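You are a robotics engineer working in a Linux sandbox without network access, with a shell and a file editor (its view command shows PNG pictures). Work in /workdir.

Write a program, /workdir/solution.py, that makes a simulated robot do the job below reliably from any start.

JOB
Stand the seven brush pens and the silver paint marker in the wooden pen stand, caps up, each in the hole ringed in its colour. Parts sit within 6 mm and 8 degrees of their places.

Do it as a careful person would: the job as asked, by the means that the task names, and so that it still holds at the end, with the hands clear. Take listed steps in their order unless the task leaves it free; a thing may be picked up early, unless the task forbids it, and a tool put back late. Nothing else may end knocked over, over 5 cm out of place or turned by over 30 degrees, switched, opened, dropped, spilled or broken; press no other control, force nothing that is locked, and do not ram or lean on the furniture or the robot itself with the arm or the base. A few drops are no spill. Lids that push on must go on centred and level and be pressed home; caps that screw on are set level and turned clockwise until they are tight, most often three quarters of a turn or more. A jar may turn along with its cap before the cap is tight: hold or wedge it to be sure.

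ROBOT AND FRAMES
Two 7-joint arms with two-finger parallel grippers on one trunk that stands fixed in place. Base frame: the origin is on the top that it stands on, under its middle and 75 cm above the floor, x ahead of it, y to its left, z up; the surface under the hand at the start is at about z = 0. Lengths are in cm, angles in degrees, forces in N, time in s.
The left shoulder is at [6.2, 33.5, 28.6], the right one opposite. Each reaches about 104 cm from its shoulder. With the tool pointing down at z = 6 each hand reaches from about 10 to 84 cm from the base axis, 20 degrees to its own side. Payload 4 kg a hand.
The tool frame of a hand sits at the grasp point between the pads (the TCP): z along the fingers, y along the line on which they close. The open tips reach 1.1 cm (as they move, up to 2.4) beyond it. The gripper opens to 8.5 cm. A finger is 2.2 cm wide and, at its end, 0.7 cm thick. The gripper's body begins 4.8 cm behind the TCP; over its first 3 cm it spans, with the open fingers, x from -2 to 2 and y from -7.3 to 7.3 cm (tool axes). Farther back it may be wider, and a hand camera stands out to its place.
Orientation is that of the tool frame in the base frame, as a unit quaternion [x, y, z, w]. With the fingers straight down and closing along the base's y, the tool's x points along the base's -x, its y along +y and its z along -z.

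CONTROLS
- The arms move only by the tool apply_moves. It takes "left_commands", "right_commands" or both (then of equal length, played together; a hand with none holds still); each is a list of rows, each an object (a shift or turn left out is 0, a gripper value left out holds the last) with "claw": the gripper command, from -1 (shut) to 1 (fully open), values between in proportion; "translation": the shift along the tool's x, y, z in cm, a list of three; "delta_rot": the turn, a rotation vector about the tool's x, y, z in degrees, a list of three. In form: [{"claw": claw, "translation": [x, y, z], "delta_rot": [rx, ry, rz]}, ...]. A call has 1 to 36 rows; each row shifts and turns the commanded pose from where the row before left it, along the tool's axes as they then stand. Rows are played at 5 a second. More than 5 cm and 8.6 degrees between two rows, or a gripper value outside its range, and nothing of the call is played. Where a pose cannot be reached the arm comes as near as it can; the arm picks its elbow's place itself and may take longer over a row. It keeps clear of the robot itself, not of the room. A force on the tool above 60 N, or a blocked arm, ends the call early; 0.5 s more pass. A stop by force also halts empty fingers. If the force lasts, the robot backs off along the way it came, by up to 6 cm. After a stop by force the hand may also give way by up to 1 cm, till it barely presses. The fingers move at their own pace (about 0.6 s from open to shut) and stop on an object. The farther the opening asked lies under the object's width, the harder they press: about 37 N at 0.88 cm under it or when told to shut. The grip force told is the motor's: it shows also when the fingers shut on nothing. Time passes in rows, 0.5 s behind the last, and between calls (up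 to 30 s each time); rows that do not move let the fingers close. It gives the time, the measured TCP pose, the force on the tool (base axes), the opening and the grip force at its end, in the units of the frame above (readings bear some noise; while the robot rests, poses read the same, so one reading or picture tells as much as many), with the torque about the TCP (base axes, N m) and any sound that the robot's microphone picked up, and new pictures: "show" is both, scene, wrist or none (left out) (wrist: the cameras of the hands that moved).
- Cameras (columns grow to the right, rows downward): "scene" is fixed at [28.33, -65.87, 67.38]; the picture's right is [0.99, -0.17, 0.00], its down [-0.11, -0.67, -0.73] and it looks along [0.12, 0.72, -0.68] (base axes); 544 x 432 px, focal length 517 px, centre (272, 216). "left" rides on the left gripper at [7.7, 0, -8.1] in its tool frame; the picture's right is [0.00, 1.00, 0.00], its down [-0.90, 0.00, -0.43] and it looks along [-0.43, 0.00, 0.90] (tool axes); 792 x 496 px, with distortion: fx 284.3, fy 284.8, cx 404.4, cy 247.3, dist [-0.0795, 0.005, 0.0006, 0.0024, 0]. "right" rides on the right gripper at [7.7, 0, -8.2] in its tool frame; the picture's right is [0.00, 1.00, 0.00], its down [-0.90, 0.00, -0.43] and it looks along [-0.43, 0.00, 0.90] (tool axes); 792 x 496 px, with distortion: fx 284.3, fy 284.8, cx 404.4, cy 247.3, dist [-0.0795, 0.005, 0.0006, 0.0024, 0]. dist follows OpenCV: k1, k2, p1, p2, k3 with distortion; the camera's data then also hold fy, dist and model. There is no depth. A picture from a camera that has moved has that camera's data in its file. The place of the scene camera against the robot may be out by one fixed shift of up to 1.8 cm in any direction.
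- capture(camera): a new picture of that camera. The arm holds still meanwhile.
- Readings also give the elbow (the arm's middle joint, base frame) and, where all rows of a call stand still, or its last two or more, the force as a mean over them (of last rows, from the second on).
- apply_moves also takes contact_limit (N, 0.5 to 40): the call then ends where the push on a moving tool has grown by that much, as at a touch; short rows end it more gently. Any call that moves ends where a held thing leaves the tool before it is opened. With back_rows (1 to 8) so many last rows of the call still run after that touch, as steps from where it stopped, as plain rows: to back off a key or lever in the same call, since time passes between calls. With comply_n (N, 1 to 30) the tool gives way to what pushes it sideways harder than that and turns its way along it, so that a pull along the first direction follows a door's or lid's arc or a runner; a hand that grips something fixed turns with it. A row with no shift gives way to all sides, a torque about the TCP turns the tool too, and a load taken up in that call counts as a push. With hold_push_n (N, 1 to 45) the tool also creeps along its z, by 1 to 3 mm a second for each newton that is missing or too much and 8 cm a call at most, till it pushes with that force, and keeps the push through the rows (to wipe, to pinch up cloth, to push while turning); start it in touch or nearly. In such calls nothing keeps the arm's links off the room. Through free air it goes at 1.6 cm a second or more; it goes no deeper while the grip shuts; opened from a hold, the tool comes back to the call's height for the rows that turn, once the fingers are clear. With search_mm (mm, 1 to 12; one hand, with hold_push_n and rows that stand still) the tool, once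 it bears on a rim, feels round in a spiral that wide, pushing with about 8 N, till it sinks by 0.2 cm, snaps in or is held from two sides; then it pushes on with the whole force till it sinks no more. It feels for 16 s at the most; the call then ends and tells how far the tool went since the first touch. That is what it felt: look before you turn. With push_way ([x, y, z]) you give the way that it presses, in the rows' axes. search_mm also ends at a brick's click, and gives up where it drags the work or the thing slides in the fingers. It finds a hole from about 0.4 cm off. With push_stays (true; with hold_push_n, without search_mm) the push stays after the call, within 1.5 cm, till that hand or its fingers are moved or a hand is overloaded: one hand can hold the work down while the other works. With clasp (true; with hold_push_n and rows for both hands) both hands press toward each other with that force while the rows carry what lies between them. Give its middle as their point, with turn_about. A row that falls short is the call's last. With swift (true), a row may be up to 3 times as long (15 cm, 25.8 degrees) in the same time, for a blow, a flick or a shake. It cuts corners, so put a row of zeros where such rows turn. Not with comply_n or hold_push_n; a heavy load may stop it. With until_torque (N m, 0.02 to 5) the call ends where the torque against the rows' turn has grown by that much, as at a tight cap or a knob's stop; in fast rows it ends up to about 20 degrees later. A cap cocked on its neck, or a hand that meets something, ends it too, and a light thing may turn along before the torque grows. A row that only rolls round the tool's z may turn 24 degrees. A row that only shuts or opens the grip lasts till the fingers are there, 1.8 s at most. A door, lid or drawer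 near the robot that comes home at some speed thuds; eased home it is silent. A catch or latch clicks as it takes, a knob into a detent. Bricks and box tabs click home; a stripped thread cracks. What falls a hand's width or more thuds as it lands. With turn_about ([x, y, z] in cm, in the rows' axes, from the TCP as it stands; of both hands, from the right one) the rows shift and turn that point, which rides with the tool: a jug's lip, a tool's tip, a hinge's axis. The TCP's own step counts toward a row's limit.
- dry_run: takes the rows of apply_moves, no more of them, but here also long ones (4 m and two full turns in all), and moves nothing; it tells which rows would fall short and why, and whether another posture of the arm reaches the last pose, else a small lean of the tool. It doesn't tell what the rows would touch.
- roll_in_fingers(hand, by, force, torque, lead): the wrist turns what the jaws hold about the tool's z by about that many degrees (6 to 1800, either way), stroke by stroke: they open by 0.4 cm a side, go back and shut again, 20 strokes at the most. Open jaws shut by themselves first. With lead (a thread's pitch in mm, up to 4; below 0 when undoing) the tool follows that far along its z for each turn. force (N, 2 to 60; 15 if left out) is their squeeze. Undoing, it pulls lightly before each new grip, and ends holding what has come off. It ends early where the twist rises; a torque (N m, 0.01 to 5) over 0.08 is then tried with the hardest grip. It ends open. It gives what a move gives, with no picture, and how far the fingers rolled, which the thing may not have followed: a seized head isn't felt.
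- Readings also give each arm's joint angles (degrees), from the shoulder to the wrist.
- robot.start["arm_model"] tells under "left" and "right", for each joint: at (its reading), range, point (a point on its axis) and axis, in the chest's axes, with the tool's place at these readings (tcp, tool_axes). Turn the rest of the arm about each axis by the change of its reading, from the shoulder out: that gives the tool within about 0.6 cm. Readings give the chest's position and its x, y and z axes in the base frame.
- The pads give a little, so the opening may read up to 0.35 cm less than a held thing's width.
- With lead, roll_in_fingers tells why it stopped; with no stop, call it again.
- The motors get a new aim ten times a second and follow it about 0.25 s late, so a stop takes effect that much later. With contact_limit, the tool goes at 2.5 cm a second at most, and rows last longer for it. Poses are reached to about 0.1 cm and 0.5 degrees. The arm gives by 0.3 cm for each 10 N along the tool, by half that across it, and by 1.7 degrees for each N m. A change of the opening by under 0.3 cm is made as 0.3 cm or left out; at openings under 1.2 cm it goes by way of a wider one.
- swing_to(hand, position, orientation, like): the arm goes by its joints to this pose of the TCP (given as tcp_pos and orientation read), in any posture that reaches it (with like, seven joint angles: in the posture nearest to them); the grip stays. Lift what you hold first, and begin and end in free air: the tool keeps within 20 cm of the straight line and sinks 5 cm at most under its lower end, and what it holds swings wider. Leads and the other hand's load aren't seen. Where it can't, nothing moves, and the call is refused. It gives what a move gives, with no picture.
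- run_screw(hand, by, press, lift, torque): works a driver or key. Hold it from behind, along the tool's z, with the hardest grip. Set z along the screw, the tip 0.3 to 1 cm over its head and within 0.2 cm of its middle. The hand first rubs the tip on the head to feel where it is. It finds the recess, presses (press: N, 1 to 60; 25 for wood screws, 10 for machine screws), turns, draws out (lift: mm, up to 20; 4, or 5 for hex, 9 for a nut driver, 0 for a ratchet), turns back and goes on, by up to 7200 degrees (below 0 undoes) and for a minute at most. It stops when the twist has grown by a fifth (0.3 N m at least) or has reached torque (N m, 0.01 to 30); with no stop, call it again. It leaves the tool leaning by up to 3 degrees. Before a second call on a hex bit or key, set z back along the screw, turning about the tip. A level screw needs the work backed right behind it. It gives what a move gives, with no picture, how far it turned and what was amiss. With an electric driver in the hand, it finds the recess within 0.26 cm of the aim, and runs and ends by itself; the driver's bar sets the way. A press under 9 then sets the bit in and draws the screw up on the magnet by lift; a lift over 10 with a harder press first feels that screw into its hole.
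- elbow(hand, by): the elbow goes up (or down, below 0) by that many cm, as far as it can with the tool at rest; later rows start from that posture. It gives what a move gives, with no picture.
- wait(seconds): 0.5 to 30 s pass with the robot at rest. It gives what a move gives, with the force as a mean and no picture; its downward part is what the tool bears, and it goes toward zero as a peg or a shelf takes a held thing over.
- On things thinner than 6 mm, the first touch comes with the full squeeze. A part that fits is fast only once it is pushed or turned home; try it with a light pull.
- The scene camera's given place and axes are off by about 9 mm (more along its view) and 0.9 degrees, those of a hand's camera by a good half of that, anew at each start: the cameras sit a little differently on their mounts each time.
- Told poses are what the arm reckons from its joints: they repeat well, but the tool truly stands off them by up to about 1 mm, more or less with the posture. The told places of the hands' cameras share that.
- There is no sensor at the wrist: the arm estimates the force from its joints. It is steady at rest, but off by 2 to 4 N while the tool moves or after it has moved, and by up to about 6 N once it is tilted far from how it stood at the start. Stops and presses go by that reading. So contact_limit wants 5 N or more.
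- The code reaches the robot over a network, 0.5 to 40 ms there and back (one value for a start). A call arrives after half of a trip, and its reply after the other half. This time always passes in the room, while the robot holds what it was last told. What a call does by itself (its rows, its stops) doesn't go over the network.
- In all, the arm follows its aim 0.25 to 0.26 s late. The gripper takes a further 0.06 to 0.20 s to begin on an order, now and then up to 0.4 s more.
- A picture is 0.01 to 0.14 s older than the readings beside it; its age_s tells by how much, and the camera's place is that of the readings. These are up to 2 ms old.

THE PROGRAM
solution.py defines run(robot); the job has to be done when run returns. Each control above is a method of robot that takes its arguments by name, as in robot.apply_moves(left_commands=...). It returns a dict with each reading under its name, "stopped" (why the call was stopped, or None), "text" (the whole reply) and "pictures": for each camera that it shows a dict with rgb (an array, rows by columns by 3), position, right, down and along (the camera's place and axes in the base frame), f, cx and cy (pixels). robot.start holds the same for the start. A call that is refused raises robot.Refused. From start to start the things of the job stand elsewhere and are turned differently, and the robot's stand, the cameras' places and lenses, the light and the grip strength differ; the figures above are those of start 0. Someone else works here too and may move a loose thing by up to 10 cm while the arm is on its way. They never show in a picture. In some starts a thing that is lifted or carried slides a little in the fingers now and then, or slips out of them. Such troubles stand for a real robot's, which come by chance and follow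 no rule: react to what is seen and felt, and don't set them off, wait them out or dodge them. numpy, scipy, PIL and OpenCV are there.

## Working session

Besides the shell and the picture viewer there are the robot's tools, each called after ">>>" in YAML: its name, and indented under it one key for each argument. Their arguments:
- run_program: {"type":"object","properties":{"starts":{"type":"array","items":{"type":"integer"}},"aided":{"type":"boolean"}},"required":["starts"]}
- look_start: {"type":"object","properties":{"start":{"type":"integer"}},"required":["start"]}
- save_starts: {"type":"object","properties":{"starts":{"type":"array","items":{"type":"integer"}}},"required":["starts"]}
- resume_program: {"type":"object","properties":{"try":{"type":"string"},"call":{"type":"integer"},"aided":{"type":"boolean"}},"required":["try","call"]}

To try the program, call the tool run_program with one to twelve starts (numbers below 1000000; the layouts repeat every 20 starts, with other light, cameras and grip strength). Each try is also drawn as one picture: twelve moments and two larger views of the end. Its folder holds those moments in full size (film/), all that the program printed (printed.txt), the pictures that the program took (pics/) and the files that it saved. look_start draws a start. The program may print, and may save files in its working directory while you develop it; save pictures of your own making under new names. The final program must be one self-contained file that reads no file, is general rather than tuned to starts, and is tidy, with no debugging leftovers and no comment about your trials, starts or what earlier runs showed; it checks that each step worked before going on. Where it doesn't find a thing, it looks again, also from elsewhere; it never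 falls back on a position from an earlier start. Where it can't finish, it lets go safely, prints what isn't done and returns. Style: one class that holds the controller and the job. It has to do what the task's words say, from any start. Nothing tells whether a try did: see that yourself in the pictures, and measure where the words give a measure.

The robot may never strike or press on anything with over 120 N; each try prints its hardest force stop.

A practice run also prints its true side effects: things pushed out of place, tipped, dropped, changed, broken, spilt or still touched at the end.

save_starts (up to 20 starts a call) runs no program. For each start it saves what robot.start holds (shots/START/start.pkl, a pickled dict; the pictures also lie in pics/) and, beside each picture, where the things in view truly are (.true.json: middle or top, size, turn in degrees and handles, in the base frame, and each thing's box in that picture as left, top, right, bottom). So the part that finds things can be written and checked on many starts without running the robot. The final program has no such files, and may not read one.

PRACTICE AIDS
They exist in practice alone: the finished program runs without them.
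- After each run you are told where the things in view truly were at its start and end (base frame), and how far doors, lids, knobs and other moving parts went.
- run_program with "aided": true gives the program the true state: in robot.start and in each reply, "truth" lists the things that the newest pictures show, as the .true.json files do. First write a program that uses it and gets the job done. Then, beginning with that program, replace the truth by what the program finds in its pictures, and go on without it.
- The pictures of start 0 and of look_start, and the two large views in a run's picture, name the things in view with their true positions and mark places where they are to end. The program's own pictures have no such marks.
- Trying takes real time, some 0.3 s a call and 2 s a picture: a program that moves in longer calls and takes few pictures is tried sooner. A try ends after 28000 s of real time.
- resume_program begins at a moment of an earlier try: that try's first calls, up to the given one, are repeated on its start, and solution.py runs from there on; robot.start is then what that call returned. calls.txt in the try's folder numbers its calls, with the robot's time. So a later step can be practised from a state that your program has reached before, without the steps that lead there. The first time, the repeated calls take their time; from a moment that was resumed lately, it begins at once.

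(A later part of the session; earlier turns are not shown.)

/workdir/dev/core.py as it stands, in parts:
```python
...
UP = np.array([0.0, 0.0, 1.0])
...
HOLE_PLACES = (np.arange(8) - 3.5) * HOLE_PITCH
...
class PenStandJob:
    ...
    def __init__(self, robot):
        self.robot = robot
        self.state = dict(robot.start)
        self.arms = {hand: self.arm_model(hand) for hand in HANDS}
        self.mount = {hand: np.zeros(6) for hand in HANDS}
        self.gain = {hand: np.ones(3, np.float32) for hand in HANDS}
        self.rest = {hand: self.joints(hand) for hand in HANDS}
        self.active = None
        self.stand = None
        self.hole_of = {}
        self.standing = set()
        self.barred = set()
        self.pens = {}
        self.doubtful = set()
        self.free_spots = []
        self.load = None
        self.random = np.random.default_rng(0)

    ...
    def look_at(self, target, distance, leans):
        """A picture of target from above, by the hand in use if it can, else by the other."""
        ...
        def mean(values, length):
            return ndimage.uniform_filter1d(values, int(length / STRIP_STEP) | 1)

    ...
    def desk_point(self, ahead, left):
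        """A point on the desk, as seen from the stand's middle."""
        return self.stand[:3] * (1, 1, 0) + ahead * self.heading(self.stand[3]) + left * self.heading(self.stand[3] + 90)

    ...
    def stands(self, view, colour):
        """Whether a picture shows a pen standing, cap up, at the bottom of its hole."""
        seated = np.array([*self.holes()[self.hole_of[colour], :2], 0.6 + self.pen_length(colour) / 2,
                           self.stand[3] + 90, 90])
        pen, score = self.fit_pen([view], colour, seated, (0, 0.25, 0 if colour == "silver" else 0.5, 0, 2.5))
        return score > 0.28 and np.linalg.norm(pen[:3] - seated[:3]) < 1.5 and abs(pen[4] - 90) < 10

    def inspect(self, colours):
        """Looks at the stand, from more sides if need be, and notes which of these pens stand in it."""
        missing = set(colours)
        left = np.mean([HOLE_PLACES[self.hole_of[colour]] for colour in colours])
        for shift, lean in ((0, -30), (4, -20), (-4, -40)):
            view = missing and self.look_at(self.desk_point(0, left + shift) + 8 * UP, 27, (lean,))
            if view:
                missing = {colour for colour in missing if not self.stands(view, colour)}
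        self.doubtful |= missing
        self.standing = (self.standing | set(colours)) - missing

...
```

```bash
cd /workdir; sed -n 760,1000p dev/core.py; cat dev/t4.py; cat dev/summ.py
```

```text
        return [self.pose_for(hold, tail + rise * UP, pen[3], pen[4]) for rise in (LIFT, 0)]

    def entry_strokes(self, colour, hold):
        """For some headings, the tool's poses before, above and at the bottom of a pen's hole."""
        hole = self.holes()[self.hole_of[colour]]
        return [[self.pose_for(hold, hole + rise * UP - back * self.heading(yaw), yaw, 90)
                 for back, rise in ((4, HOVER + 1), (0, HOVER), (0, 0.5 - STAND_TOP))]
                for yaw in self.stand[3] + ENTRY_YAWS]

    def gap(self, colour, pen, stations):
        """How near the other lying pens' axes come to some points on a pen's axis."""
        others = [self.pen_points(other, pose, np.arange(0, 14, 0.25))
                  for other, pose in self.pens.items() if other != colour]
        points = self.pen_points(colour, pen, stations)
        return min((np.linalg.norm(other[:, None] - points, axis=-1).min() for other in others), default=9)

    def crowding(self, colour, pen, grasp):
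        """A cost for neighbours that are in the fingers' way."""
        return 150 * max(0, 2.6 - self.gap(colour, pen, grasp + np.linspace(-2.3, 0.7, 7)))

    def plan(self, colour, pen, leans, grasps, targets):
        """The best way to take a pen that lets the hand go on by one of the strokes targets(hold), or None."""
        plans = []
        for hand, lean, grasp in product(HANDS, leans, grasps):
            hold = self.hold_for(lean, grasp)
            picks, _, strain = self.postures(hand, [self.lying_stroke(colour, pen, hold)], None, 0.5, False)
            if len(picks):
                ends, _, end_strain = self.postures(hand, targets(hold), None, 0.3, False)
                if len(ends):
                    cost = strain + (end_strain + self.effort(picks[:, None, 0], ends[:, 0])).min(1)
                    cost += 0.5 * self.effort(self.joints(hand), picks[:, 0]) + 15 * (hand != self.active)
                    cost += 4 * abs(lean - leans[0]) + 20 * abs(grasp - grasps[0]) + self.crowding(colour, pen, grasp)
                    plans.append(SimpleNamespace(cost=cost.min(), hand=hand, hold=hold,
                                                 posture=picks[cost.argmin(), 0]))
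        return min(plans, key=lambda plan: plan.cost, default=None)

    def plan_standing(self, colour, pen):
        return self.plan(colour, pen, (25, 20, 30, 15), (8.2, 7.4, 6.6), lambda hold: self.entry_strokes(colour, hold))

    def urgency(self, colour):
        """Pens near the stand go first, before standing ones bar the way; of two close ones, the freer."""
        pen = self.pens[colour]
        nearness = np.linalg.norm(self.holes()[:, :2] - self.pen_points(colour, pen, [13])[0, :2], axis=1).min()
        return nearness + 0.1 * self.crowding(colour, pen, 8.2)

    # ------------------------------------------------------------------ handling

    def holding(self, hand):
        return 0.8 < self.state[f"{hand}_width"] < 1.5

    def pick(self, colour, plan):
        """Takes a lying pen; neighbours under the fingers are first nudged aside."""
        hand = plan.hand
        self.use(hand)
        self.swing(hand, plan.posture)
        self.doubtful.add(colour)
        for _ in range(4):
            expected = self.pens[colour]
            pen, score = self.fit_pen([self.look(hand)], colour, expected, (0.4, 0.4, 0, 2.5, 0))
            shifts = np.diff(self.pen_points(colour, np.array([pen, expected]), (2, 12)), axis=0)
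            if score < 0.42 or np.linalg.norm(shifts, axis=-1).max() > 0.8:
                raise self.Trouble(f"the {colour} pen isn't where it was")
            self.pens[colour] = pen
            above, (place, axes) = self.lying_stroke(colour, pen, plan.hold)
            self.grip(hand, PICK_WIDTH)
            if not self.move(hand, place + 1.8 * UP, axes, step=0.5, contact_limit=10):
                self.move(hand, place, axes, step=0.25, contact_limit=7)
            short = self.pose(hand)[0][2] - place[2]
            if short < 0.25:
                self.grip(hand, 0)
                if self.holding(hand):
                    self.load = SimpleNamespace(colour=colour, hold=plan.hold, spot=pen)
                    self.move(hand, *above)
                    return self.check_held(hand)
                self.grip(hand, TRAVEL_WIDTH)
            elif short < 1.6:
                self.grip(hand, 3.8)
            self.move(hand, *above)
        raise self.Trouble(f"the fingers don't get hold of the {colour} pen")

    def check_held(self, hand):
        if not self.holding(hand):
            raise self.Trouble(f"the {self.load.colour} pen slipped out of the fingers")

    def carry(self, hand, strokes, costs=0):
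        """Takes the held pen to the beginning of the handiest of some strokes; tells which."""
        joints, which, strain = self.postures(hand, strokes, None, 0.3, False)
        if not len(joints):
            raise self.Trouble(f"the {hand} arm can't bring the {self.load.colour} pen there")
        best = np.argmin(strain + self.effort(self.joints(hand), joints[:, 0]) + np.resize(costs, len(strokes))[which])
        tail, way = self.load.hold
        self.swing(hand, joints[best, 0], np.array([(*(tail + along * way), 0.9) for along in np.arange(0.6, 14, 1.6)]))
        self.check_held(hand)
        return which[best]

    def insert(self, hand):
        """Lowers the held pen to the bottom of its hole and lets go of it there."""
        load = self.load
        hole = self.holes()[self.hole_of[load.colour]]
        yaw = self.stand[3] + ENTRY_YAWS[self.carry(hand, self.entry_strokes(load.colour, load.hold),
                                                    0.3 * np.abs(ENTRY_YAWS))]

        def go(tail, **options):
            stopped = self.move(hand, *self.pose_for(load.hold, tail, yaw, 90), **options)
            self.check_held(hand)
            return stopped

        def depth():
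            place, axes = self.pose(hand)
            return STAND_TOP - (place + axes @ load.hold[0])[2]

        go(hole + HOVER * UP, step=1.0)
        for ahead, left in PECKS:
            hold, sureness = self.gauge(self.look(hand), load.colour, load.hold)
            if sureness > 0.4:
                load.hold = hold
            aim = hole + ahead * self.heading(yaw) + left * self.heading(yaw + 90)
            go(aim + 0.7 * UP, step=0.4, contact_limit=10)
            go(aim - STAND_TOP * UP, step=0.2, contact_limit=7)
            if 0.6 < depth() < 3.0:
                self.state.update(self.robot.apply_moves(
                    **{f"{hand}_commands": [{}] * 5}, hold_push_n=6, search_mm=3,
                    push_way=(self.pose(hand)[1].T @ -UP).tolist()))
                self.check_held(hand)
            if depth() > 1.3:
                self.let_go(hand, 3.5 * (UP - self.heading(yaw)))
                self.barred.add(load.colour)
                return
            self.move(hand, self.pose(hand)[0] + (HOVER + depth()) * UP, step=1.0)
            self.check_held(hand)
        raise self.Trouble(f"the {load.colour} pen doesn't go into its hole")

    def let_go(self, hand, retreat):
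        self.grip(hand, TRAVEL_WIDTH)
        self.load = None
        self.move(hand, self.pose(hand)[0] + retreat, step=1.5)

    def lay_down(self, hand, spots):
        """Lays the held pen on the desk, at the handiest of some spots."""
        load = self.load
        strokes = [self.lying_stroke(load.colour, spot, load.hold) for spot in spots]
        which = self.carry(hand, strokes)
        self.move(hand, *strokes[which][1], step=0.3, contact_limit=7)
        self.pens[load.colour] = spots[which]
        self.let_go(hand, LIFT * UP)

    def spots_for(self, colour):
        """Places that other pens were taken from, and that are still free."""
        return [spot for spot in self.free_spots if self.gap(colour, spot, np.arange(0, 14.5, 0.5)) > 2.8]

    def bring_round(self, colour):
        """Moves a pen that can't be taken the right way where it lies to a place where it can."""
        spots = [spot for spot in self.spots_for(colour) if self.plan_standing(colour, spot)]
        plan = spots and self.plan(colour, self.pens[colour], (0, -15, 15, -30, 30), (7, 5.5, 8.4, 4),
                                   lambda hold: [self.lying_stroke(colour, spot, hold) for spot in spots])
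        if not plan:
            raise self.Trouble(f"the {colour} pen is out of reach")
        self.pick(colour, plan)
        self.lay_down(plan.hand, spots)
        self.doubtful.discard(colour)

    def recover(self):
        """After trouble: lays down what is held and gets the hand ready."""
        hand, load = self.active, self.load
        if load and self.holding(hand):
            try:
                self.lay_down(hand, self.spots_for(load.colour) + [load.spot * (1, 1, 0, 1, 0) + (0, 0, PEN_RADIUS, 0, 0)])
                return
            except self.Trouble:
                if self.holding(hand):
                    self.move(hand, self.pose(hand)[0] * (1, 1, 0), step=0.5, contact_limit=7)
                    self.let_go(hand, LIFT * UP)
        self.load = None
        self.grip(hand, TRAVEL_WIDTH)
        if load:
            self.pens.pop(load.colour, None)
            self.barred.add(load.colour)
        if self.barred - self.standing:
            self.inspect(self.barred - self.standing)

    # ------------------------------------------------------------------ the job

    def stand_pen(self, colour):
        if colour in self.doubtful:
            self.find_again(colour)
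        plan = self.plan_standing(colour, self.pens[colour])
        if not plan:
            self.bring_round(colour)
            plan = self.plan_standing(colour, self.pens[colour])
        self.pick(colour, plan)
        self.insert(plan.hand)
        spot = self.pens.pop(colour)
        if spot[2] == PEN_RADIUS:
            self.free_spots.append(spot)
        self.inspect([colour])
        if colour not in self.standing:
            raise self.Trouble(f"the {colour} pen doesn't stand in its hole")

    def stand_pens(self):
        """Stands the pens one by one, coming back to those that gave trouble, and checks them all at the end."""
        failures = dict.fromkeys(CAPS, 0)
        while True:
            if len(self.standing) == len(CAPS):
                self.inspect(CAPS)
            open_ones = [colour for colour in CAPS if colour not in self.standing and failures[colour] < TRIES]
            if not open_ones:
                return
            colour = min(open_ones, key=lambda colour: 6 * failures[colour] ** 2
                         + (self.urgency(colour) if colour in self.pens else 0))
            try:
                self.stand_pen(colour)
            except (self.Trouble, self.robot.Refused) as trouble:
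                print(f"Trouble: {trouble}.")
                failures[colour] += 1
                self.recover()

    def run(self):
        try:
            self.find_stand()
            for hand in HANDS:
                self.calibrate(hand)
            self.find_pens()
            self.stand_pens()
        except (self.Trouble, self.robot.Refused) as trouble:
            print(f"Giving up: {trouble}.")
        try:
            if self.active:
                self.park(self.active)
        except (self.Trouble, self.robot.Refused) as trouble:
            print(f"Not parked: {trouble}.")
        missing = [colour for colour in CAPS if colour not in self.standing]
        print(f"Not done, not in the stand: {', '.join(missing)}." if missing else "All eight pens stand in their holes.")


def run(robot):
    PenStandJob(robot).run()


import pickle
def tname(c): return 'paint marker' if c=='silver' else c+' brush pen'
def cname(c): return 'paint marker cap' if c=='silver' else c+' pen cap'
class Dev(PenStandJob):
    n=0; now={}; KEEP=True
    def log(self,*a): print('%6.1f'%self.state['time'],*a)
    def look(self,hand):
        import sys
        tag=sys._getframe(1).f_code.co_name
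        if tag=='look_at':
            f=sys._getframe(2)
            while f.f_code.co_name.startswith('<'): f=f.f_back
            tag=f.f_code.co_name
        rep=self.robot.capture(camera=hand)
        v=self.view_of(hand,rep['pictures'][hand])
        tr={t['name']:t for t in rep.get('truth',[])}; self.now=tr
        d=dict(vars(v)); d['rgb']=d['rgb'].astype(np.uint8); d.pop('free'); d['joints']=self.joints(hand); d['width']=self.state[hand+'_width']
        d.update(truth=tr,tag=tag,mount=self.mount[hand],stand=self.stand,info=dict(c=getattr(self,'c',None),hold=self.load and self.load.hold,pens=dict(self.pens),standing=set(self.standing),gain=self.gain[hand].copy()))
        pickle.dump(d,open(f'view_{self.n:03d}.pkl','wb')); self.n+=1
        return v
    def tr(self,c):
        t=self.now.get(tname(c)); return t and (t['centre'],t['yaw']+90,t['tilt'])
    def move(self,hand,place,axes=None,**kw):
        r=PenStandJob.move(self,hand,place,axes,**kw)
        if r: self.log('    stop short by',self.pose(hand)[0]-place,'F',self.state[hand+'_contact_force'],'w',self.state[hand+'_width'],self.state['stopped'][:60])
        return r
    def stand_pen(self,c):
        self.c=c; self.log('PEN',c); return PenStandJob.stand_pen(self,c)
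    def pick(self,c,p):
        self.log('  pick',p.hand,'lean %.0f grasp %.1f cost %.0f'%(np.degrees(np.arctan2(-p.hold[1][2],-p.hold[1][0])),-p.hold[0]@p.hold[1],p.cost),self.pens[c]); return PenStandJob.pick(self,c,p)
    def fit_pen(self,views,c,pen,spread):
        import sys
        r=PenStandJob.fit_pen(self,views,c,pen,spread); tag=sys._getframe(1).f_code.co_name
        if tag in('pick','stands','measure_pen'):
            t=self.tr(c); ctr=self.pen_points(c,r[0],[6.3 if c=='silver' else 6.5])[0]
            self.log('   ',tag,'v',self.n-1,c,'score %.2f'%r[1],'moved',r[0]-pen,'err',t and ctr-t[0],'truth',t)
        return r
    def gauge(self,view,c,hold):
        r=PenStandJob.gauge(self,view,c,hold); P,R=view.tool; t=self.tr(c)
        self.log('    gauge v',self.n-1,'q %.2f'%r[1],'tail shift',R@(r[0][0]-hold[0]),'tilt %.1f'%np.degrees(np.arcsin(np.cross(hold[1],r[0][1])[1])),'err',t and P+R@(r[0][0]+(6.3 if c=='silver' else 6.5)*r[0][1])-t[0],t and t[2])
        return r
    def let_go(self,hand,retreat):
        P,R=self.pose(hand); self.log('    let go, tail at',P+R@self.load.hold[0]); return PenStandJob.let_go(self,hand,retreat)
    def find_pens(self):
        self.log('stand',self.stand,self.mount,self.gain); PenStandJob.find_pens(self); self.log('doubtful',self.doubtful)
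    def find_again(self,c):
        self.log('  find again',c); return PenStandJob.find_again(self,c)
    def bring_round(self,c):
        self.log('  bring round',c); return PenStandJob.bring_round(self,c)
def run(robot):
    np.set_printoptions(suppress=True,linewidth=250,precision=2)
    import sys,io
    out=open('log.txt','w',buffering=1); keep=sys.stdout; sys.stdout=out
    try: Dev(robot).run()
    finally:
        sys.stdout=keep; out.close(); L=open('log.txt').read().splitlines()
        print('\n'.join([l for l in L if l.startswith(('Trouble','Giving','Not','All'))]+[L[-2][:6]]))
import sys,re,glob,numpy as np
num=lambda s:np.array(re.findall(r'-?\d+\.?\d*',s),float)
P=[];G=[];S=[]
for f in sorted(sum((glob.glob(f'/workdir/runs/{a}/log.txt') for a in sys.argv[1:]),[])):
    L=open(f).read().splitlines(); print('==',f.split('/')[-2],L[-1][:60]); cur=''
    for l in L:
        show=False
        if 'PEN' in l: cur=l.split('PEN')[1]; n=0
        m=re.search(r'pick v \d+ .* score (\S+) moved \[(.*?)\] err \[(.*?)\]',l)
        if m:
            e=num(m[3]); P.append([float(m[1]),*e]); show=float(m[1])<0.65 or np.abs(e).max()>0.3 or np.abs(num(m[2])[:2]).max()>0.5
        m=re.search(r'gauge v \d+ q (\S+) tail shift \[(.*?)\] tilt (\S+) err \[(.*?)\]',l)
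        if m:
            e=num(m[4]); G.append([float(m[1]),*e]); n+=1; show=float(m[1])<0.8 or np.abs(e[:2]).max()>0.25 or np.abs(num(m[2])).max()>0.4 or n>1
        m=re.search(r'stands v \d+ .* score (\S+)',l)
        if m: S.append(float(m[1])); show=S[-1]<0.36
        m=re.search(r'stop short by \[(.*?)\]',l)
        if m:
            z=num(m[1])[2]; show=not(0.3<z<0.85 or 2.3<z<3.4) or num(l.split('] w')[1])[0]>1.3 or 'force' not in l
        m=re.search(r'let go, tail at \[(.*?)\]',l)
        if m: show=num(m[1])[2]>0.95
        if show or any(k in l for k in ('Trouble','again','round','measure_pen','Giving')) or ('doubtful' in l and 'set()' not in l): print(cur,'|',re.sub(r' +',' ',l)[:175])
print('pick',np.mean(P,0).round(2),np.std(P,0).round(2),'gauge',np.mean(G,0).round(2),np.std(G,0).round(2),'stands',np.percentile(S,[0,5,50]))
```

```bash
cd /workdir; cp dev/core.py solution.py; python -c "import solution"; ls runs | tail -5
```

```text
013_start104
013_start105
013_start106
013_start107
x003
```

>>> run_program:
  starts: [209,210,212]

```text
start 209: the program ran to its end; ended at 410 s after 196 calls; force stops 0; side effects: none; picture: runs/014_start209/film.png
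truly, at the start (base frame, cm): sky blue brush pen middle [33.0, 17.7, 0.6], turned -104.0 degrees; paint marker middle [29.6, 8.2, 0.6], turned -112.0 degrees; red brush pen middle [25.7, 5.5, 0.6], turned -100.0 degrees; orange brush pen middle [37.1, -5.5, 0.6], turned 164.0 degrees; lime brush pen middle [34.9, -2.3, 0.6], turned 175.0 degrees; yellow brush pen middle [26.9, -17.2, 0.6], turned -73.0 degrees; navy brush pen middle [28.8, -20.1, 0.6], turned -66.0 degrees; pink brush pen middle [29.2, -28.7, 0.6], turned -52.0 degrees; dish of blue paint middle [55.0, -18.0, 1.5], turned -90.0 degrees; dish of yellow paint middle [54.0, -30.5, 1.5], turned -90.0 degrees; navy pen cap middle [33.5, -17.9, 0.7], turned -66.0 degrees; pink pen cap middle [33.2, -25.6, 0.7], turned -52.0 degrees; orange pen cap middle [35.8, -10.4, 0.7], turned 164.0 degrees; yellow pen cap middle [31.8, -15.7, 0.7], turned -73.0 degrees; pen pot middle [50.0, 22.0, 4.9], turned -90.0 degrees; lime pen cap middle [34.6, -7.4, 0.6], turned 175.0 degrees
truly, at the end (base frame, cm): sky blue brush pen middle [44.8, 10.2, 7.1], turned -104.0 degrees; paint marker middle [45.0, 6.0, 6.9], turned -105.0 degrees; red brush pen middle [45.0, 2.0, 7.1], turned -119.0 degrees; orange brush pen middle [45.0, -2.0, 7.1], turned -73.0 degrees; lime brush pen middle [45.0, -6.0, 7.1], turned -118.0 degrees; yellow brush pen middle [45.0, -10.0, 7.1], turned -74.0 degrees; navy brush pen middle [45.0, -13.9, 7.1], turned -89.0 degrees; pink brush pen middle [45.1, -18.0, 7.1], turned -90.0 degrees; pink pen cap middle [45.0, -18.1, 12.3], turned -90.0 degrees; navy pen cap middle [44.9, -13.9, 12.3], turned -89.0 degrees; pencil sketch middle [20.5, 35.0, 0.0], its own corners [[13.3, 42.9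, 0.0], [14.5, 26.2, 0.0], [27.7, 27.1, 0.0], [26.5, 43.8, 0.0]], 100% lying open; sky blue pen cap middle [44.6, 10.4, 12.3], turned -104.0 degrees; yellow pen cap middle [44.9, -9.9, 12.3], turned -74.0 degrees; blank sheet middle [20.0, -42.5, 0.0], its own corners [[14.2, -33.6, 0.0], [12.7, -50.3, 0.0], [25.8, -51.4, 0.0], [27.3, -34.7, 0.0]], 100% lying open; dial middle [44.0, 35.0, 4.8], turned to 0.0 degrees (shut 0.0, open 355.0); paint marker cap middle [45.1, 6.1, 12.6], turned -105.0 degrees
truly, parts that move: dial turns from 0 (shut) to 355 (open) degrees: 0 at the start, 0 to 0 on the way, 0 at the end
All eight pens stand in their holes.

start 210: the program ran to its end; ended at 411 s after 205 calls; force stops 0; side effects: none; picture: runs/014_start210/film.png
truly, at the start (base frame, cm): sky blue brush pen middle [30.4, 17.4, 0.6], turned -114.0 degrees; paint marker middle [34.6, 13.2, 0.6], turned -112.0 degrees; red brush pen middle [30.8, 10.6, 0.6], turned -99.0 degrees; orange brush pen middle [42.5, 0.7, 0.6], turned 168.0 degrees; lime brush pen middle [39.9, 2.7, 0.6], turned 175.0 degrees; yellow brush pen middle [31.9, -12.2, 0.6], turned -73.0 degrees; navy brush pen middle [33.8, -15.1, 0.6], turned -65.0 degrees; pink brush pen middle [36.9, -24.2, 0.6], turned -56.0 degrees; pen pot middle [55.0, 27.0, 4.9], turned -90.0 degrees; dial middle [49.0, 40.0, 4.8], turned to 0.0 degrees (shut 0.0, open 355.0); pink pen cap middle [41.2, -21.3, 0.7], turned -56.0 degrees; navy pen cap middle [38.5, -12.9, 0.7], turned -65.0 degrees; yellow pen cap middle [36.8, -10.7, 0.7], turned -73.0 degrees; orange pen cap middle [41.5, -4.4, 0.7], turned 168.0 degrees; kitchen timer middle [49.0, 40.0, 1.7], turned -80.0 degrees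; lime pen cap middle [39.6, -2.4, 0.6], turned 175.0 degrees
truly, at the end (base frame, cm): sky blue brush pen middle [50.0, 15.0, 7.1], turned -122.0 degrees; paint marker middle [50.0, 11.0, 6.9], turned -104.0 degrees; red brush pen middle [50.0, 7.0, 7.1], turned -119.0 degrees; orange brush pen middle [49.9, 3.0, 7.1], turned -89.0 degrees; lime brush pen middle [50.0, -1.0, 7.1], turned -119.0 degrees; yellow brush pen middle [50.0, -5.0, 7.1], turned -59.0 degrees; navy brush pen middle [49.8, -9.2, 7.1], turned -59.0 degrees; pink brush pen middle [50.2, -13.1, 7.1], turned -59.0 degrees; blank sheet middle [25.0, -37.5, 0.0], its own corners [[19.2, -28.6, 0.0], [17.7, -45.3, 0.0], [30.8, -46.4, 0.0], [32.3, -29.7, 0.0]], 100% lying open; pencil sketch middle [25.5, 40.0, 0.0], its own corners [[18.3, 47.9, 0.0], [19.5, 31.2, 0.0], [32.7, 32.1, 0.0], [31.5, 48.8, 0.0]], 100% lying open; sky blue pen cap middle [50.1, 15.1, 12.3], turned -122.0 degrees; pink pen cap middle [50.3, -13.2, 12.3], turned -59.0 degrees
truly, parts that move: dial turns from 0 (shut) to 355 (open) degrees: 0 at the start, 0 to 0 on the way, 0 at the end
Trouble: the sky blue pen isn't where it was.
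All eight pens stand in their holes.

start 212: the program ran to its end; ended at 400 s after 184 calls; force stops 0; side effects: none; picture: runs/014_start212/film.png
truly, at the start (base frame, cm): sky blue brush pen middle [29.3, 16.1, 0.6], turned -123.0 degrees; paint marker middle [29.6, 8.2, 0.6], turned -112.0 degrees; red brush pen middle [22.8, 6.6, 0.6], turned -98.0 degrees; orange brush pen middle [37.1, -5.5, 0.6], turned 164.0 degrees; lime brush pen middle [34.9, -2.3, 0.6], turned 175.0 degrees; yellow brush pen middle [26.9, -17.2, 0.6], turned -73.0 degrees; navy brush pen middle [28.8, -20.1, 0.6], turned -66.0 degrees; pink brush pen middle [27.1, -27.8, 0.6], turned -64.0 degrees; pen pot middle [50.0, 22.0, 4.9], turned -90.0 degrees; orange pen cap middle [35.8, -10.4, 0.7], turned 164.0 degrees; navy pen cap middle [33.5, -17.9, 0.7], turned -66.0 degrees; dial middle [44.0, 35.0, 4.8], turned to 0.0 degrees (shut 0.0, open 355.0); dish of blue paint middle [55.0, -18.0, 1.5], turned -90.0 degrees; yellow pen cap middle [31.8, -15.7, 0.7], turned -73.0 degrees; lime pen cap middle [34.6, -7.4, 0.6], turned 175.0 degrees; sky blue pen cap middle [33.7, 13.4, 0.6], turned -123.0 degrees
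truly, at the end (base frame, cm): sky blue brush pen middle [45.0, 10.1, 7.1], turned -104.0 degrees; paint marker middle [45.0, 6.0, 6.9], turned -105.0 degrees; red brush pen middle [45.2, 1.9, 7.1], turned -104.0 degrees; orange brush pen middle [45.0, -2.0, 7.1], turned -75.0 degrees; lime brush pen middle [45.0, -5.9, 7.1], turned -74.0 degrees; yellow brush pen middle [45.0, -10.0, 7.1], turned -73.0 degrees; navy brush pen middle [45.0, -13.9, 7.1], turned -89.0 degrees; pink brush pen middle [45.0, -17.9, 7.1], turned -90.0 degrees; pink pen cap middle [45.0, -18.0, 12.3], turned -90.0 degrees; navy pen cap middle [45.0, -13.9, 12.3], turned -89.0 degrees; pencil sketch middle [20.5, 35.0, 0.0], its own corners [[13.3, 42.9, 0.0], [14.5, 26.2, 0.0], [27.7, 27.1, 0.0], [26.5, 43.8, 0.0]], 100% lying open; sky blue pen cap middle [45.0, 10.2, 12.3], turned -104.0 degrees; yellow pen cap middle [45.0, -10.0, 12.3], turned -73.0 degrees; blank sheet middle [20.0, -42.5, 0.0], its own corners [[14.2, -33.6, 0.0], [12.7, -50.3, 0.0], [25.8, -51.4, 0.0], [27.3, -34.7, 0.0]], 100% lying open; dial middle [44.0, 35.0, 4.8], turned to 0.0 degrees (shut 0.0, open 355.0); ruler middle [32.5, 39.0, 0.2], turned -93.0 degrees
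truly, parts that move: dial turns from 0 (shut) to 355 (open) degrees: 0 at the start, 0 to 0 on the way, 0 at the end
All eight pens stand in their holes.
```

```bash
cd /workdir; ls runs | tail -5; ls runs/014_start210; cmp solution.py dev/core.py && echo same
```

```text
013_start107
014_start209
014_start210
014_start212
x003
calls.txt
film
film.png
pics
printed.txt
solution.py
same
```

View /workdir/runs/014_start210/film.png

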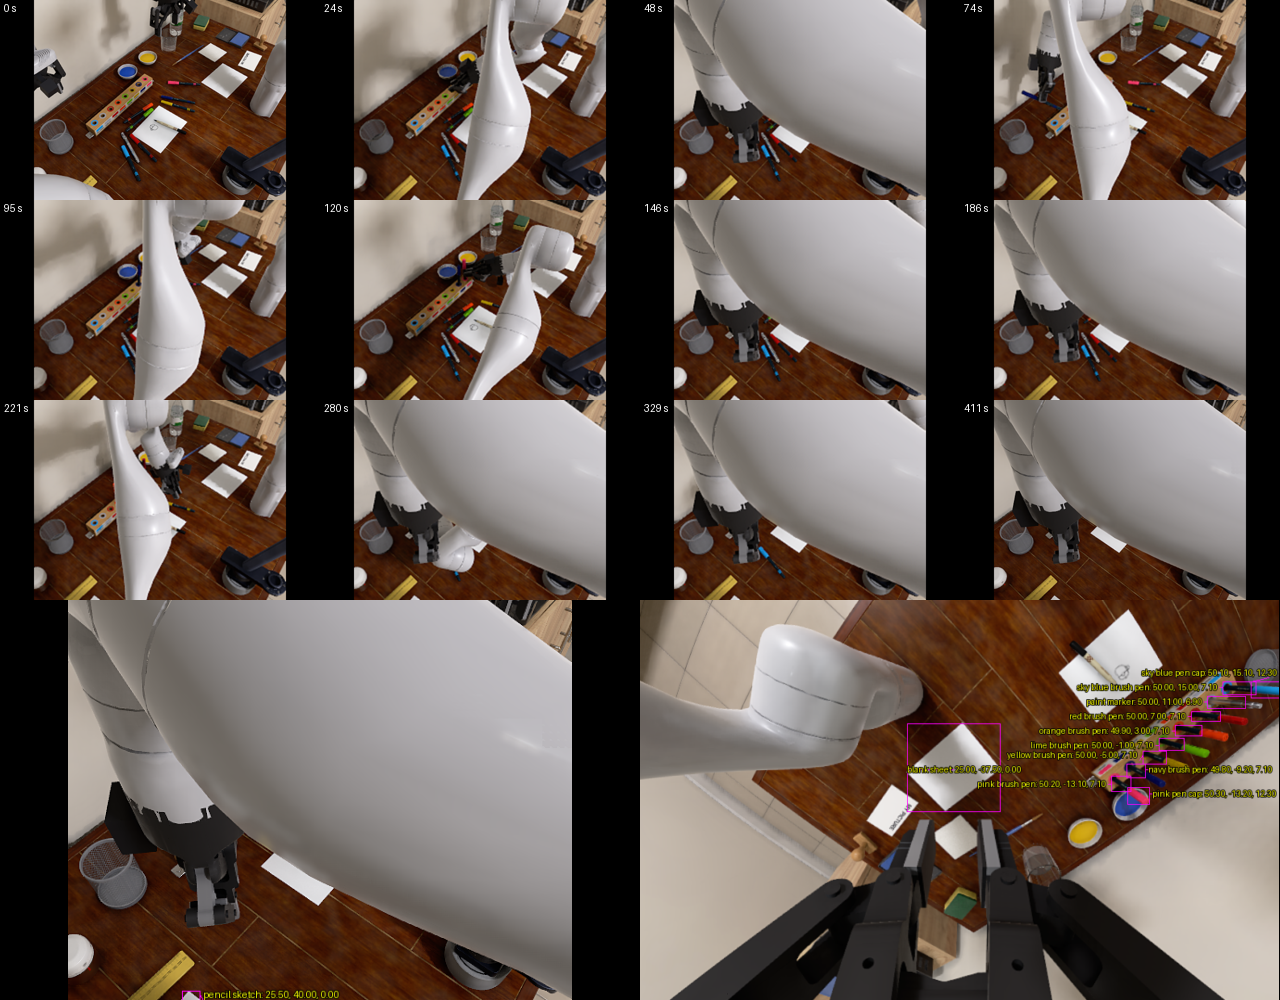

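```bash
cd /workdir; ls runs/014_start210/pics | head -100 | tr '\n' ' '; echo; sed -n 100,205p runs/014_start210/calls.txt | cut -c1-150
```

```text
000_left.json 000_left.png 000_right.json 000_right.png 000_scene.json 000_scene.png 008_left.json 008_left.png 010_left.json 010_left.png 013_left.json 013_left.png 015_left.json 015_left.png 018_left.json 018_left.png 022_right.json 022_right.png 024_right.json 024_right.png 026_right.json 026_right.png 029_right.json 029_right.png 031_right.json 031_right.png 034_right.json 034_right.png 038_left.json 038_left.png 041_left.json 041_left.png 052_left.json 052_left.png 063_left.json 063_left.png 065_left.json 065_left.png 076_left.json 076_left.png 088_right.json 088_right.png 091_right.json 091_right.png 102_right.json 102_right.png 110_right.json 110_right.png 114_right.json 114_right.png 129_right.json 129_right.png 137_right.json 137_right.png 140_left.json 140_left.png 151_left.json 151_left.png 159_left.json 159_left.png 162_right.json 162_right.png 172_right.json 172_right.png 180_right.json 180_right.png 182_right.json 182_right.png 189_right.json 189_right.png 199_right.json 199_right.png 208_right.json 208_right.png 210_right.json 210_right.png 214_left.json 214_left.png 216_left.json 216_left.png 220_right.json 220_right.png 230_right.json 230_right.png 240_left.json 240_left.png 242_left.json 242_left.png 
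100 197.4 s apply_moves
101 197.5 s capture
102 198.8 s apply_moves
103 204.6 s apply_moves
104 205.8 s apply_moves
105 207.2 s apply_moves
106 209.6 s swing_to
107 212.6 s swing_to
108 212.6 s capture
109 216.2 s swing_to
110 220.1 s swing_to
111 220.1 s capture
112 221.1 s apply_moves
113 223.4 s apply_moves
114 225.5 s apply_moves
115 226.4 s apply_moves
116 227.6 s apply_moves
117 231.1 s swing_to
118 234.2 s swing_to
119 235.7 s apply_moves
120 235.7 s capture
121 237.1 s apply_moves
122 242.6 s apply_moves
123 243.5 s apply_moves
124 244.8 s apply_moves
125 246.9 s swing_to
126 248.9 s swing_to
127 248.9 s capture
128 252.7 s swing_to
129 256.6 s swing_to
130 256.6 s capture
131 257.6 s apply_moves
132 259.9 s apply_moves
133 262.0 s apply_moves
134 262.9 s apply_moves
135 264.1 s apply_moves
136 268.3 s swing_to
137 271.0 s swing_to
138 272.6 s apply_moves
139 272.6 s capture
140 274.0 s apply_moves
141 279.8 s apply_moves
142 280.7 s apply_moves
143 282.0 s apply_moves
144 284.6 s swing_to
145 286.7 s swing_to
146 286.7 s capture
147 289.8 s swing_to
148 289.8 s capture
149 290.8 s apply_moves
150 293.1 s apply_moves
151 295.5 s apply_moves
152 296.6 s apply_moves
153 297.8 s apply_moves
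154 297.8 s capture
155 298.9 s apply_moves
156 301.2 s apply_moves
157 303.2 s apply_moves
158 304.3 s apply_moves
159 305.4 s apply_moves
160 309.6 s swing_to
161 312.6 s swing_to
162 314.1 s apply_moves
163 314.1 s capture
164 315.7 s apply_moves
165 318.6 s apply_moves
166 323.5 s apply_moves
167 324.4 s apply_moves
168 325.7 s apply_moves
169 329.5 s swing_to
170 331.0 s swing_to
171 331.0 s capture
172 334.3 s swing_to
173 334.4 s capture
174 335.1 s apply_moves
175 339.3 s swing_to
176 341.9 s swing_to
177 342.0 s capture
178 344.4 s swing_to
179 344.4 s capture
180 348.4 s swing_to
181 352.5 s swing_to
182 352.5 s capture
183 353.5 s apply_moves
184 355.8 s apply_moves
185 357.9 s apply_moves
186 359.0 s apply_moves
187 360.1 s apply_moves
188 363.9 s swing_to
189 366.7 s swing_to
190 368.2 s apply_moves
191 368.2 s capture
192 369.6 s apply_moves
193 373.2 s apply_moves
194 391.9 s apply_moves
195 393.4 s apply_moves
196 394.7 s apply_moves
197 398.8 s swing_to
198 402.2 s swing_to
199 405.7 s swing_to
200 405.7 s capture
201 406.9 s swing_to
202 406.9 s capture
203 410.9 s swing_to
```

```bash
cd /workdir; cat dev/off.py; cat dev/fake.py; cat dev/reach.py; cat dev/plan20.py
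```

```text
import sys,pickle,glob,numpy as np,cv2
sys.path[:0]=['/workdir/dev']
from types import SimpleNamespace
import fake
np.set_printoptions(suppress=True,linewidth=200,precision=2)
def views(run):
    out=[]
    for f in sorted(glob.glob(f'/workdir/runs/{run}/view_*.pkl')):
        d=pickle.load(open(f,'rb')); d['rgb']=d['rgb'].astype(np.float32); out.append(SimpleNamespace(**d))
    return out
def save(f,rgb): cv2.imwrite('/workdir/pics/'+f,np.ascontiguousarray(np.clip(rgb,0,255).astype(np.uint8)[...,::-1]))
def tile(ims,cols):
    ims=list(ims)
    while len(ims)%cols: ims.append(np.zeros_like(ims[0]))
    return np.vstack([np.hstack(ims[i:i+cols]) for i in range(0,len(ims),cols)])
ORDER=['pink','navy','yellow','lime','orange','red','silver','sky blue']
def tname(c): return 'paint marker' if c=='silver' else c+' brush pen'
def cname(c): return 'paint marker cap' if c=='silver' else c+' pen cap'
def prep(j,v):
    """sets the job's state to the view's, and rebuilds the view's mask"""
    from scipy.spatial.transform import Rotation
    j.state[v.hand+'_width']=v.width; j.state[v.hand+'_tcp_pos']=v.tool[0]; j.state[v.hand+'_orientation']=Rotation.from_matrix(v.tool[1]).as_quat()
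    j.state[v.hand+'_joint angles']=v.joints
    w=j.view_of(v.hand,dict(rgb=v.rgb if not hasattr(v,'raw') else v.raw,position=v.place,right=v.axes[:,0],down=v.axes[:,1],along=v.axes[:,2],f=v.focus[0],fy=v.focus[1],cx=v.middle[0],cy=v.middle[1],dist=v.dist))
    for k in ('truth','tag','info','width','joints'): setattr(w,k,getattr(v,k))
    return w
def true_pen(v,c):
    t=v.truth.get(tname(c))
    if not t: return None
    y=np.radians(t['yaw']+90); a=np.radians(t['tilt']); d=np.array([np.cos(y),np.sin(y),0])
    k=v.truth.get(cname(c))
    if t['tilt']<85:
        d=np.array([0,0,1.]) if not k else np.subtract(k['centre'],t['centre']); d=d/np.linalg.norm(d)
    return np.array(t['centre'])-(6.3 if c=='silver' else 6.5)*d,d
RUNS=['010_start0']+[f'011_start{i}' for i in (1,2,5,6,7,8)]
def setup(j,V):
    """mount, stand and gain from a run's calibration views"""
    for h in ('left','right'):
        us=[u for u in V if u.hand==h]; j.mount[h]=us[-1].mount; j.stand=us[-1].stand; j.gain[h]=np.ones(3,np.float32)
        H=j.holes(); P=((H[1:]+H[:-1])/2)[:,None]+np.linspace(-1.2,1.2,9)[:,None]*j.heading(j.stand[3])
        j.gain[h]=np.float32((168,127,78)/np.median([j.sample(prep(j,u),P)[0] for u in us[:4]],(0,1,2)))
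def adopt(j,u):
    j.mount[u.hand]=u.mount; j.stand=u.stand; j.gain[u.hand]=u.info['gain']; j.hole_of={c:i for i,c in enumerate(ORDER)}
    return prep(j,u)
import pickle,numpy as np,sys,time
from scipy.spatial.transform import Rotation
class Fake:
    class Refused(Exception): pass
    def __init__(s,st): s.start=pickle.load(open(f'/workdir/shots/{st}/start.pkl','rb'))
    def swing_to(s,hand,position,orientation,like):
        return {hand+'_tcp_pos':position,hand+'_orientation':orientation,hand+'_joint angles':like,'stopped':None}
    def capture(s,camera): return s.start
from off import *
from core import *
class J(PenStandJob):
    def grip(s,h,w): return w
st=int(sys.argv[1]); j=J(fake.Fake(st)); j.find_stand(); j.hole_of={c:i for i,c in enumerate(ORDER)}; j.active='left'
j.barred=set(ORDER)
def can(pen,leans,grasps,rev=False):
    S=[j.lying_stroke('red',pen+(0,0,0,t,0),j.hold_for(l,g)) for l in leans for g in grasps for t in ((0,180) if rev else (0,))]
    return any(len(j.postures(h,S,None,0.5,False)[0]) for h in HANDS)
for ahead in (14,10,7,4,-4,-6,-8,-11,-15,-20,-25,-30):
    row=[]
    for left in (-44,-32,-22,-10,0,10,22,32):
        t=''
        for yaw in range(0,360,45):
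            pen=np.array([*j.desk_point(ahead,left)[:2],PEN_RADIUS,yaw,0]); P=j.pen_points('red',pen,np.arange(15))-j.stand[:3]*(1,1,0)
            if j.box_distance(P,DESK_BOXES[[0,6]]).min()<0.6 or j.box_distance(P+j.stand[:3]*(1,1,0),MAST_BOXES).min()<0.6: t+=' '
            elif can(pen,(25,15),(8.2,6.6)): t+='.'
            elif can(pen,(0,-15,15,-30,30),(7,5.5,8.4,4)): t+='b'
            elif can(pen,(0,-15,15,-30,30,-45,45),(7,5.5,8.4,4,10,2.5,11.5),True): t+='r'
            else: t+='#'
        row.append(t)
    print('%3d'%ahead,'|'.join(row),flush=True)
from off import *
from core import *
import json,time
def truth(st):
    T={}
    for f in glob.glob(f'/workdir/shots/{st}/pics/*.true.json'):
        d=json.load(open(f)); d=d if isinstance(d,list) else d.get('things',d)
        for t in d: T[t['name']]=t
    return T
class J(PenStandJob):
    def grip(s,h,w): return w
for st in map(int,sys.argv[1:]):
    j=J(fake.Fake(st)); j.find_stand(); j.hole_of={c:i for i,c in enumerate(ORDER)}; T=truth(st)
    for c in ORDER:
        t=T[tname(c)]; y=t['yaw']+90; j.pens[c]=np.array([*(np.array(t['centre'])+0.45*j.heading(y))[:2],PEN_RADIUS,y,0])
    out=[]; t0=time.time()
    while j.pens:
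        c=min(j.pens,key=j.urgency); p=j.plan_standing(c,j.pens[c])
        if p:
            j.use(p.hand); j.swing(p.hand,p.posture); j.state[p.hand+'_width']=1.1
            j.load=SimpleNamespace(colour=c,hold=p.hold); k=j.carry(p.hand,j.entry_strokes(c,p.hold),0.3*np.abs(ENTRY_YAWS))
            g=-p.hold[0]@p.hold[1]
            out.append(f"{c[:3]}:{p.hand[0]} {np.degrees(np.arctan2(-p.hold[1][2],-p.hold[1][0])):.0f} {g:.1f} y{ENTRY_YAWS[k]} c{p.cost:.0f} g{j.gap(c,j.pens[c],g+np.linspace(-2.3,.7,7)):.1f}")
        else: out.append(c[:3]+':NONE')
        j.pens.pop(c); j.barred.add(c)
    print(st,j.stand[:2].round(),round(time.time()-t0),' | '.join(out),flush=True)
```

```bash
cd /workdir; python - <<'E'
import cv2,numpy as np
ims=[cv2.imread(f'runs/014_start210/pics/{n}.png') for n in ('182_right','189_right','210_right','220_right')]
cv2.imwrite('pics/a210.png',np.vstack([np.hstack(ims[:2]),np.hstack(ims[2:])]))
E
sed -n 1,3p runs/014_start210/calls.txt; cat runs/014_start210/printed.txt
```

```text
1 1.6 s apply_moves
2 5.0 s swing_to
3 6.4 s apply_moves
Trouble: the sky blue pen isn't where it was.
All eight pens stand in their holes.
```

View /workdir/pics/a210.png

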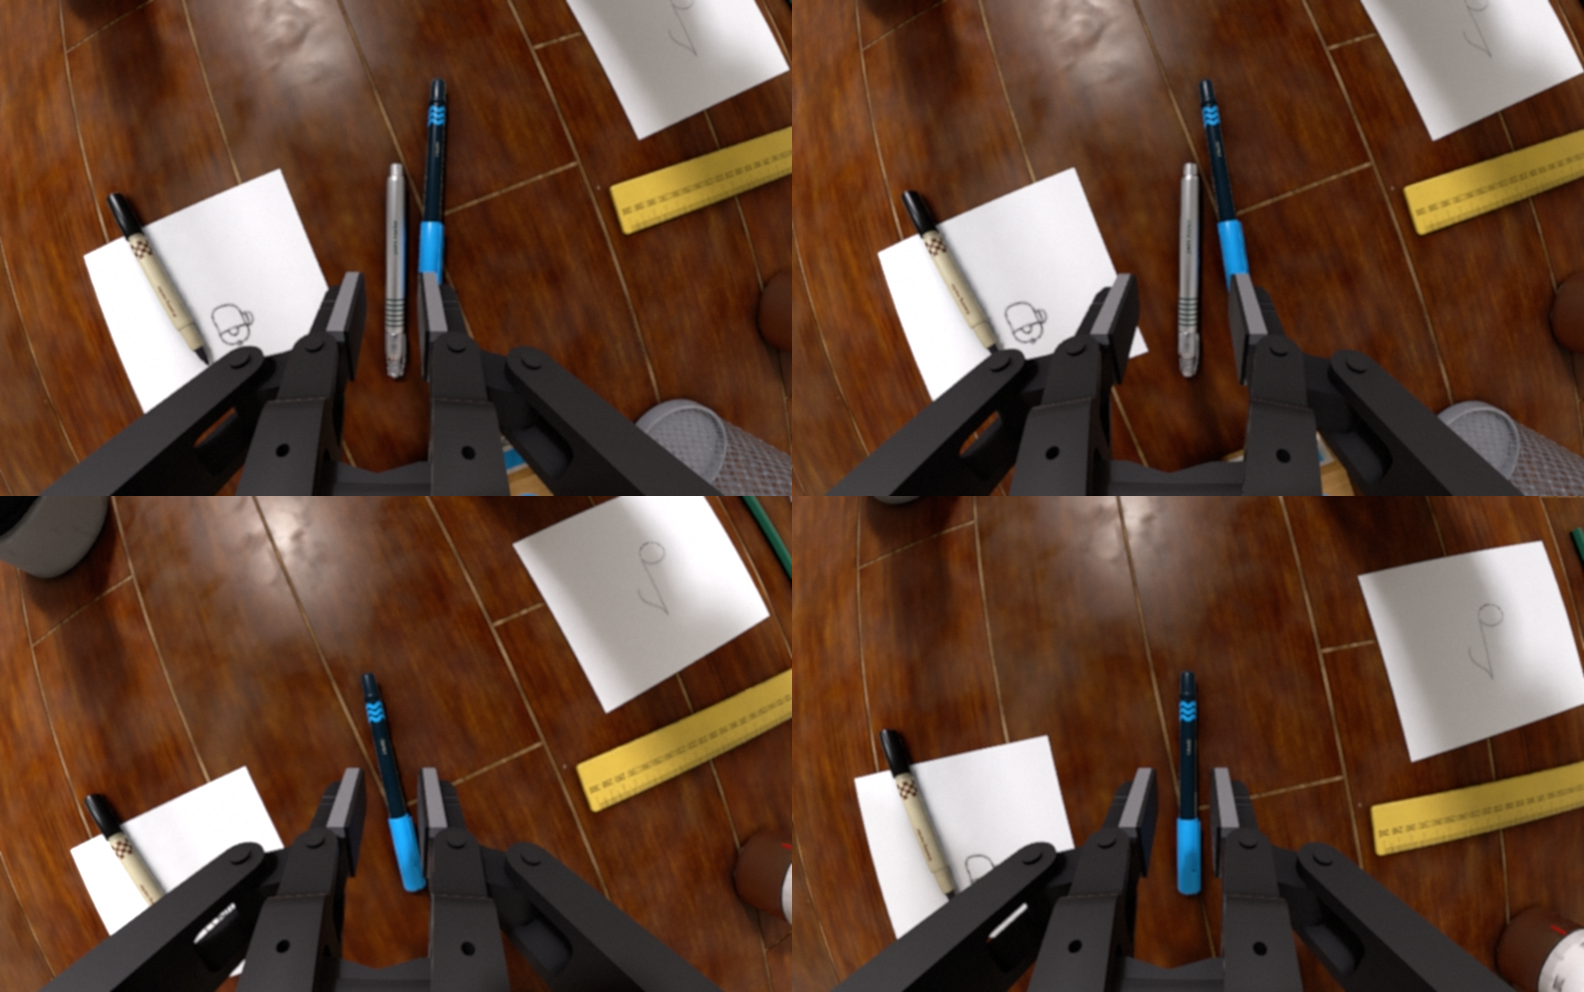

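```bash
cd /workdir; python - <<'E'
s=open('dev/core.py').read()
s=s.replace('''        self.doubtful = set()
        self.free_spots''','''        self.doubtful = set()
        self.refound = set()
        self.free_spots''')
s=s.replace('''        self.pens[colour] = pen
        self.doubtful.discard(colour)
        self.barred.discard(colour)
''','''        self.pens[colour] = pen
        self.refound.add(colour)
        self.doubtful.discard(colour)
        self.barred.discard(colour)
''')
s=s.replace('''            if score < 0.42 or np.linalg.norm(shifts, axis=-1).max() > 0.8:''','''            if score < (0.35 if colour in self.refound else 0.55) or np.linalg.norm(shifts, axis=-1).max() > 0.8:''')
s=s.replace('''        left = np.mean([HOLE_PLACES[self.hole_of[colour]] for colour in colours])
        for shift, lean in ((0, -30), (4, -20), (-4, -40)):
            view = missing and self.look_at(self.desk_point(0, left + shift) + 8 * UP, 27, (lean,))
            if view:
                missing = {colour for colour in missing if not self.stands(view, colour)}
''','''        for shift, lean in ((0, -30), (4, -20), (-4, -40)):
            if missing:
                left = shift + np.mean([HOLE_PLACES[self.hole_of[colour]] for colour in missing])
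                view = self.look_at(self.desk_point(0, left) + 8 * UP, 27, (lean,))
                missing = {colour for colour in missing if not (view and self.stands(view, colour))}
''')
open('dev/core.py','w').write(s)
E
cat dev/core.py dev/t4.py > solution.py; df -h /workdir | tail -1; du -sh runs; grep -n -B3 -A25 "Trouble" runs/013_start106/log.txt | cut -c1-220 | head -60
```

```text
/dev/vda        252G  3.6G   78G   5% /
2.0G	runs
46- 375.7 PEN silver
47- 375.7   pick right lean 25 grasp 8.2 cost 152 [ 29.82   3.07   0.58 338.33   0.  ]
48- 379.8     pick v 31 silver score 0.07 moved [ 1.06  1.37  0.   -0.49  0.  ] err [ 2.01  3.89 -0.02] truth ([28.5, 0.7, 0.6], 157.0, 90)
49:Trouble: the silver pen isn't where it was.
50- 380.6 PEN silver
51- 380.6   find again silver
52- 383.8     measure_pen v 33 silver score 0.85 moved [-0.09 -0.03  0.   -0.69  0.  ] err [-0.23 -0.07 -0.02] truth ([28.5, 0.7, 0.6], 157.0, 90)
53- 383.8     measure_pen v 33 silver score 0.86 moved [-0.04 -0.04 -0.2  -0.51 -1.24] err [-0.23 -0.08 -0.07] truth ([28.5, 0.7, 0.6], 157.0, 90)
54- 383.8   pick right lean 25 grasp 8.2 cost 141 [ 28.64   0.47   0.58 335.89   0.  ]
55- 388.5     pick v 34 silver score 0.85 moved [ 0.07 -0.05  0.    0.48  0.  ] err [-0.16 -0.12 -0.02] truth ([28.5, 0.7, 0.6], 157.0, 90)
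56- 405.1     gauge v 35 q 0.90 tail shift [ 0.02 -0.01  0.13] tilt 0.7 err [ 0.04 -0.03  0.06] 0
57- 412.4     stop short by [0.06 0.   0.65] F [-3.7, -0.2, -0.9] w 1.12 stopped in row 25 (right hand): the force on the tool change
58- 412.4     let go, tail at [45.11  0.91  0.67]
59- 419.5     stands v 36 silver score 0.55 moved [ 0.   -0.16 -0.    0.   -0.58] err [-0.   -0.23  0.  ] truth ([45.0, 1.0, 6.9], 196.0, 0)
60- 419.5 PEN pink
61- 419.5   pick left lean 25 grasp 8.2 cost 197 [ 23.98 -28.98   0.58   1.17   0.  ]
62- 428.0     pick v 37 pink score 0.88 moved [0.18 0.08 0.   0.14 0.  ] err [ 0.16 -0.01 -0.02] truth ([23.5, -28.9, 0.6], 1.0, 90)
63- 499.7     gauge v 38 q 1.00 tail shift [ 0.02 -0.01 -0.17] tilt 0.0 err [ 0.01 -0.06  0.01] 1
64- 506.8     stop short by [-0.02 -0.03  0.64] F [-2.2, 0.0, 2.6] w 1.05 stopped in row 25 (left hand): the force on the tool changed
65- 506.8     let go, tail at [ 44.99 -23.1    0.65]
66- 520.1     stands v 39 pink score 0.71 moved [ 0.   -0.03 -0.02  0.    2.21] err [-0.03 -0.08 -0.02] truth ([45.0, -23.0, 7.1], -14.0, 0)
67- 521.8     stands v 40 red score 0.60 moved [ 0.    0.07 -0.09  0.    1.38] err [-0.01  0.02 -0.09] truth ([45.0, -3.0, 7.1], -29.0, 0)
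68- 521.8     stands v 40 orange score 0.64 moved [0.   0.08 0.17 0.   1.4 ] err [-0.01  0.02  0.17] truth ([45.0, -7.0, 7.1], 16.0, 0)
69- 521.8     stands v 40 silver score 0.48 moved [ 0.   -0.11 -0.    0.   -0.51] err [-0.   -0.18  0.  ] truth ([45.0, 1.0, 6.9], 196.0, 0)
70- 521.8     stands v 40 sky blue score 0.67 moved [ 0.    0.25  0.02  0.   -3.73] err [ 0.1  -0.05  0.02] truth ([44.9, 5.2, 7.1], -15.0, 2)
71- 521.8     stands v 40 yellow score 0.62 moved [ 0.   -0.28 -0.3   0.    0.04] err [ 0.28 -0.34 -0.3 ] truth ([44.7, -15.0, 7.1], 1.0, 3)
72- 521.8     stands v 40 pink score 0.63 moved [ 0.   -0.03  0.12  0.    3.39] err [-0.03 -0.07  0.12] truth ([45.0, -23.0, 7.1], -14.0, 0)
73- 521.8     stands v 40 navy score 0.60 moved [ 0.   -0.02 -0.12  0.    2.4 ] err [ 0.07  0.03 -0.12] truth ([44.9, -19.1, 7.1], -12.0, 1)
74- 521.8     stands v 40 lime score 0.66 moved [0.   0.09 0.06 0.   0.24] err [-0.02  0.02  0.06] truth ([45.0, -11.0, 7.1], 1.0, 0)
```

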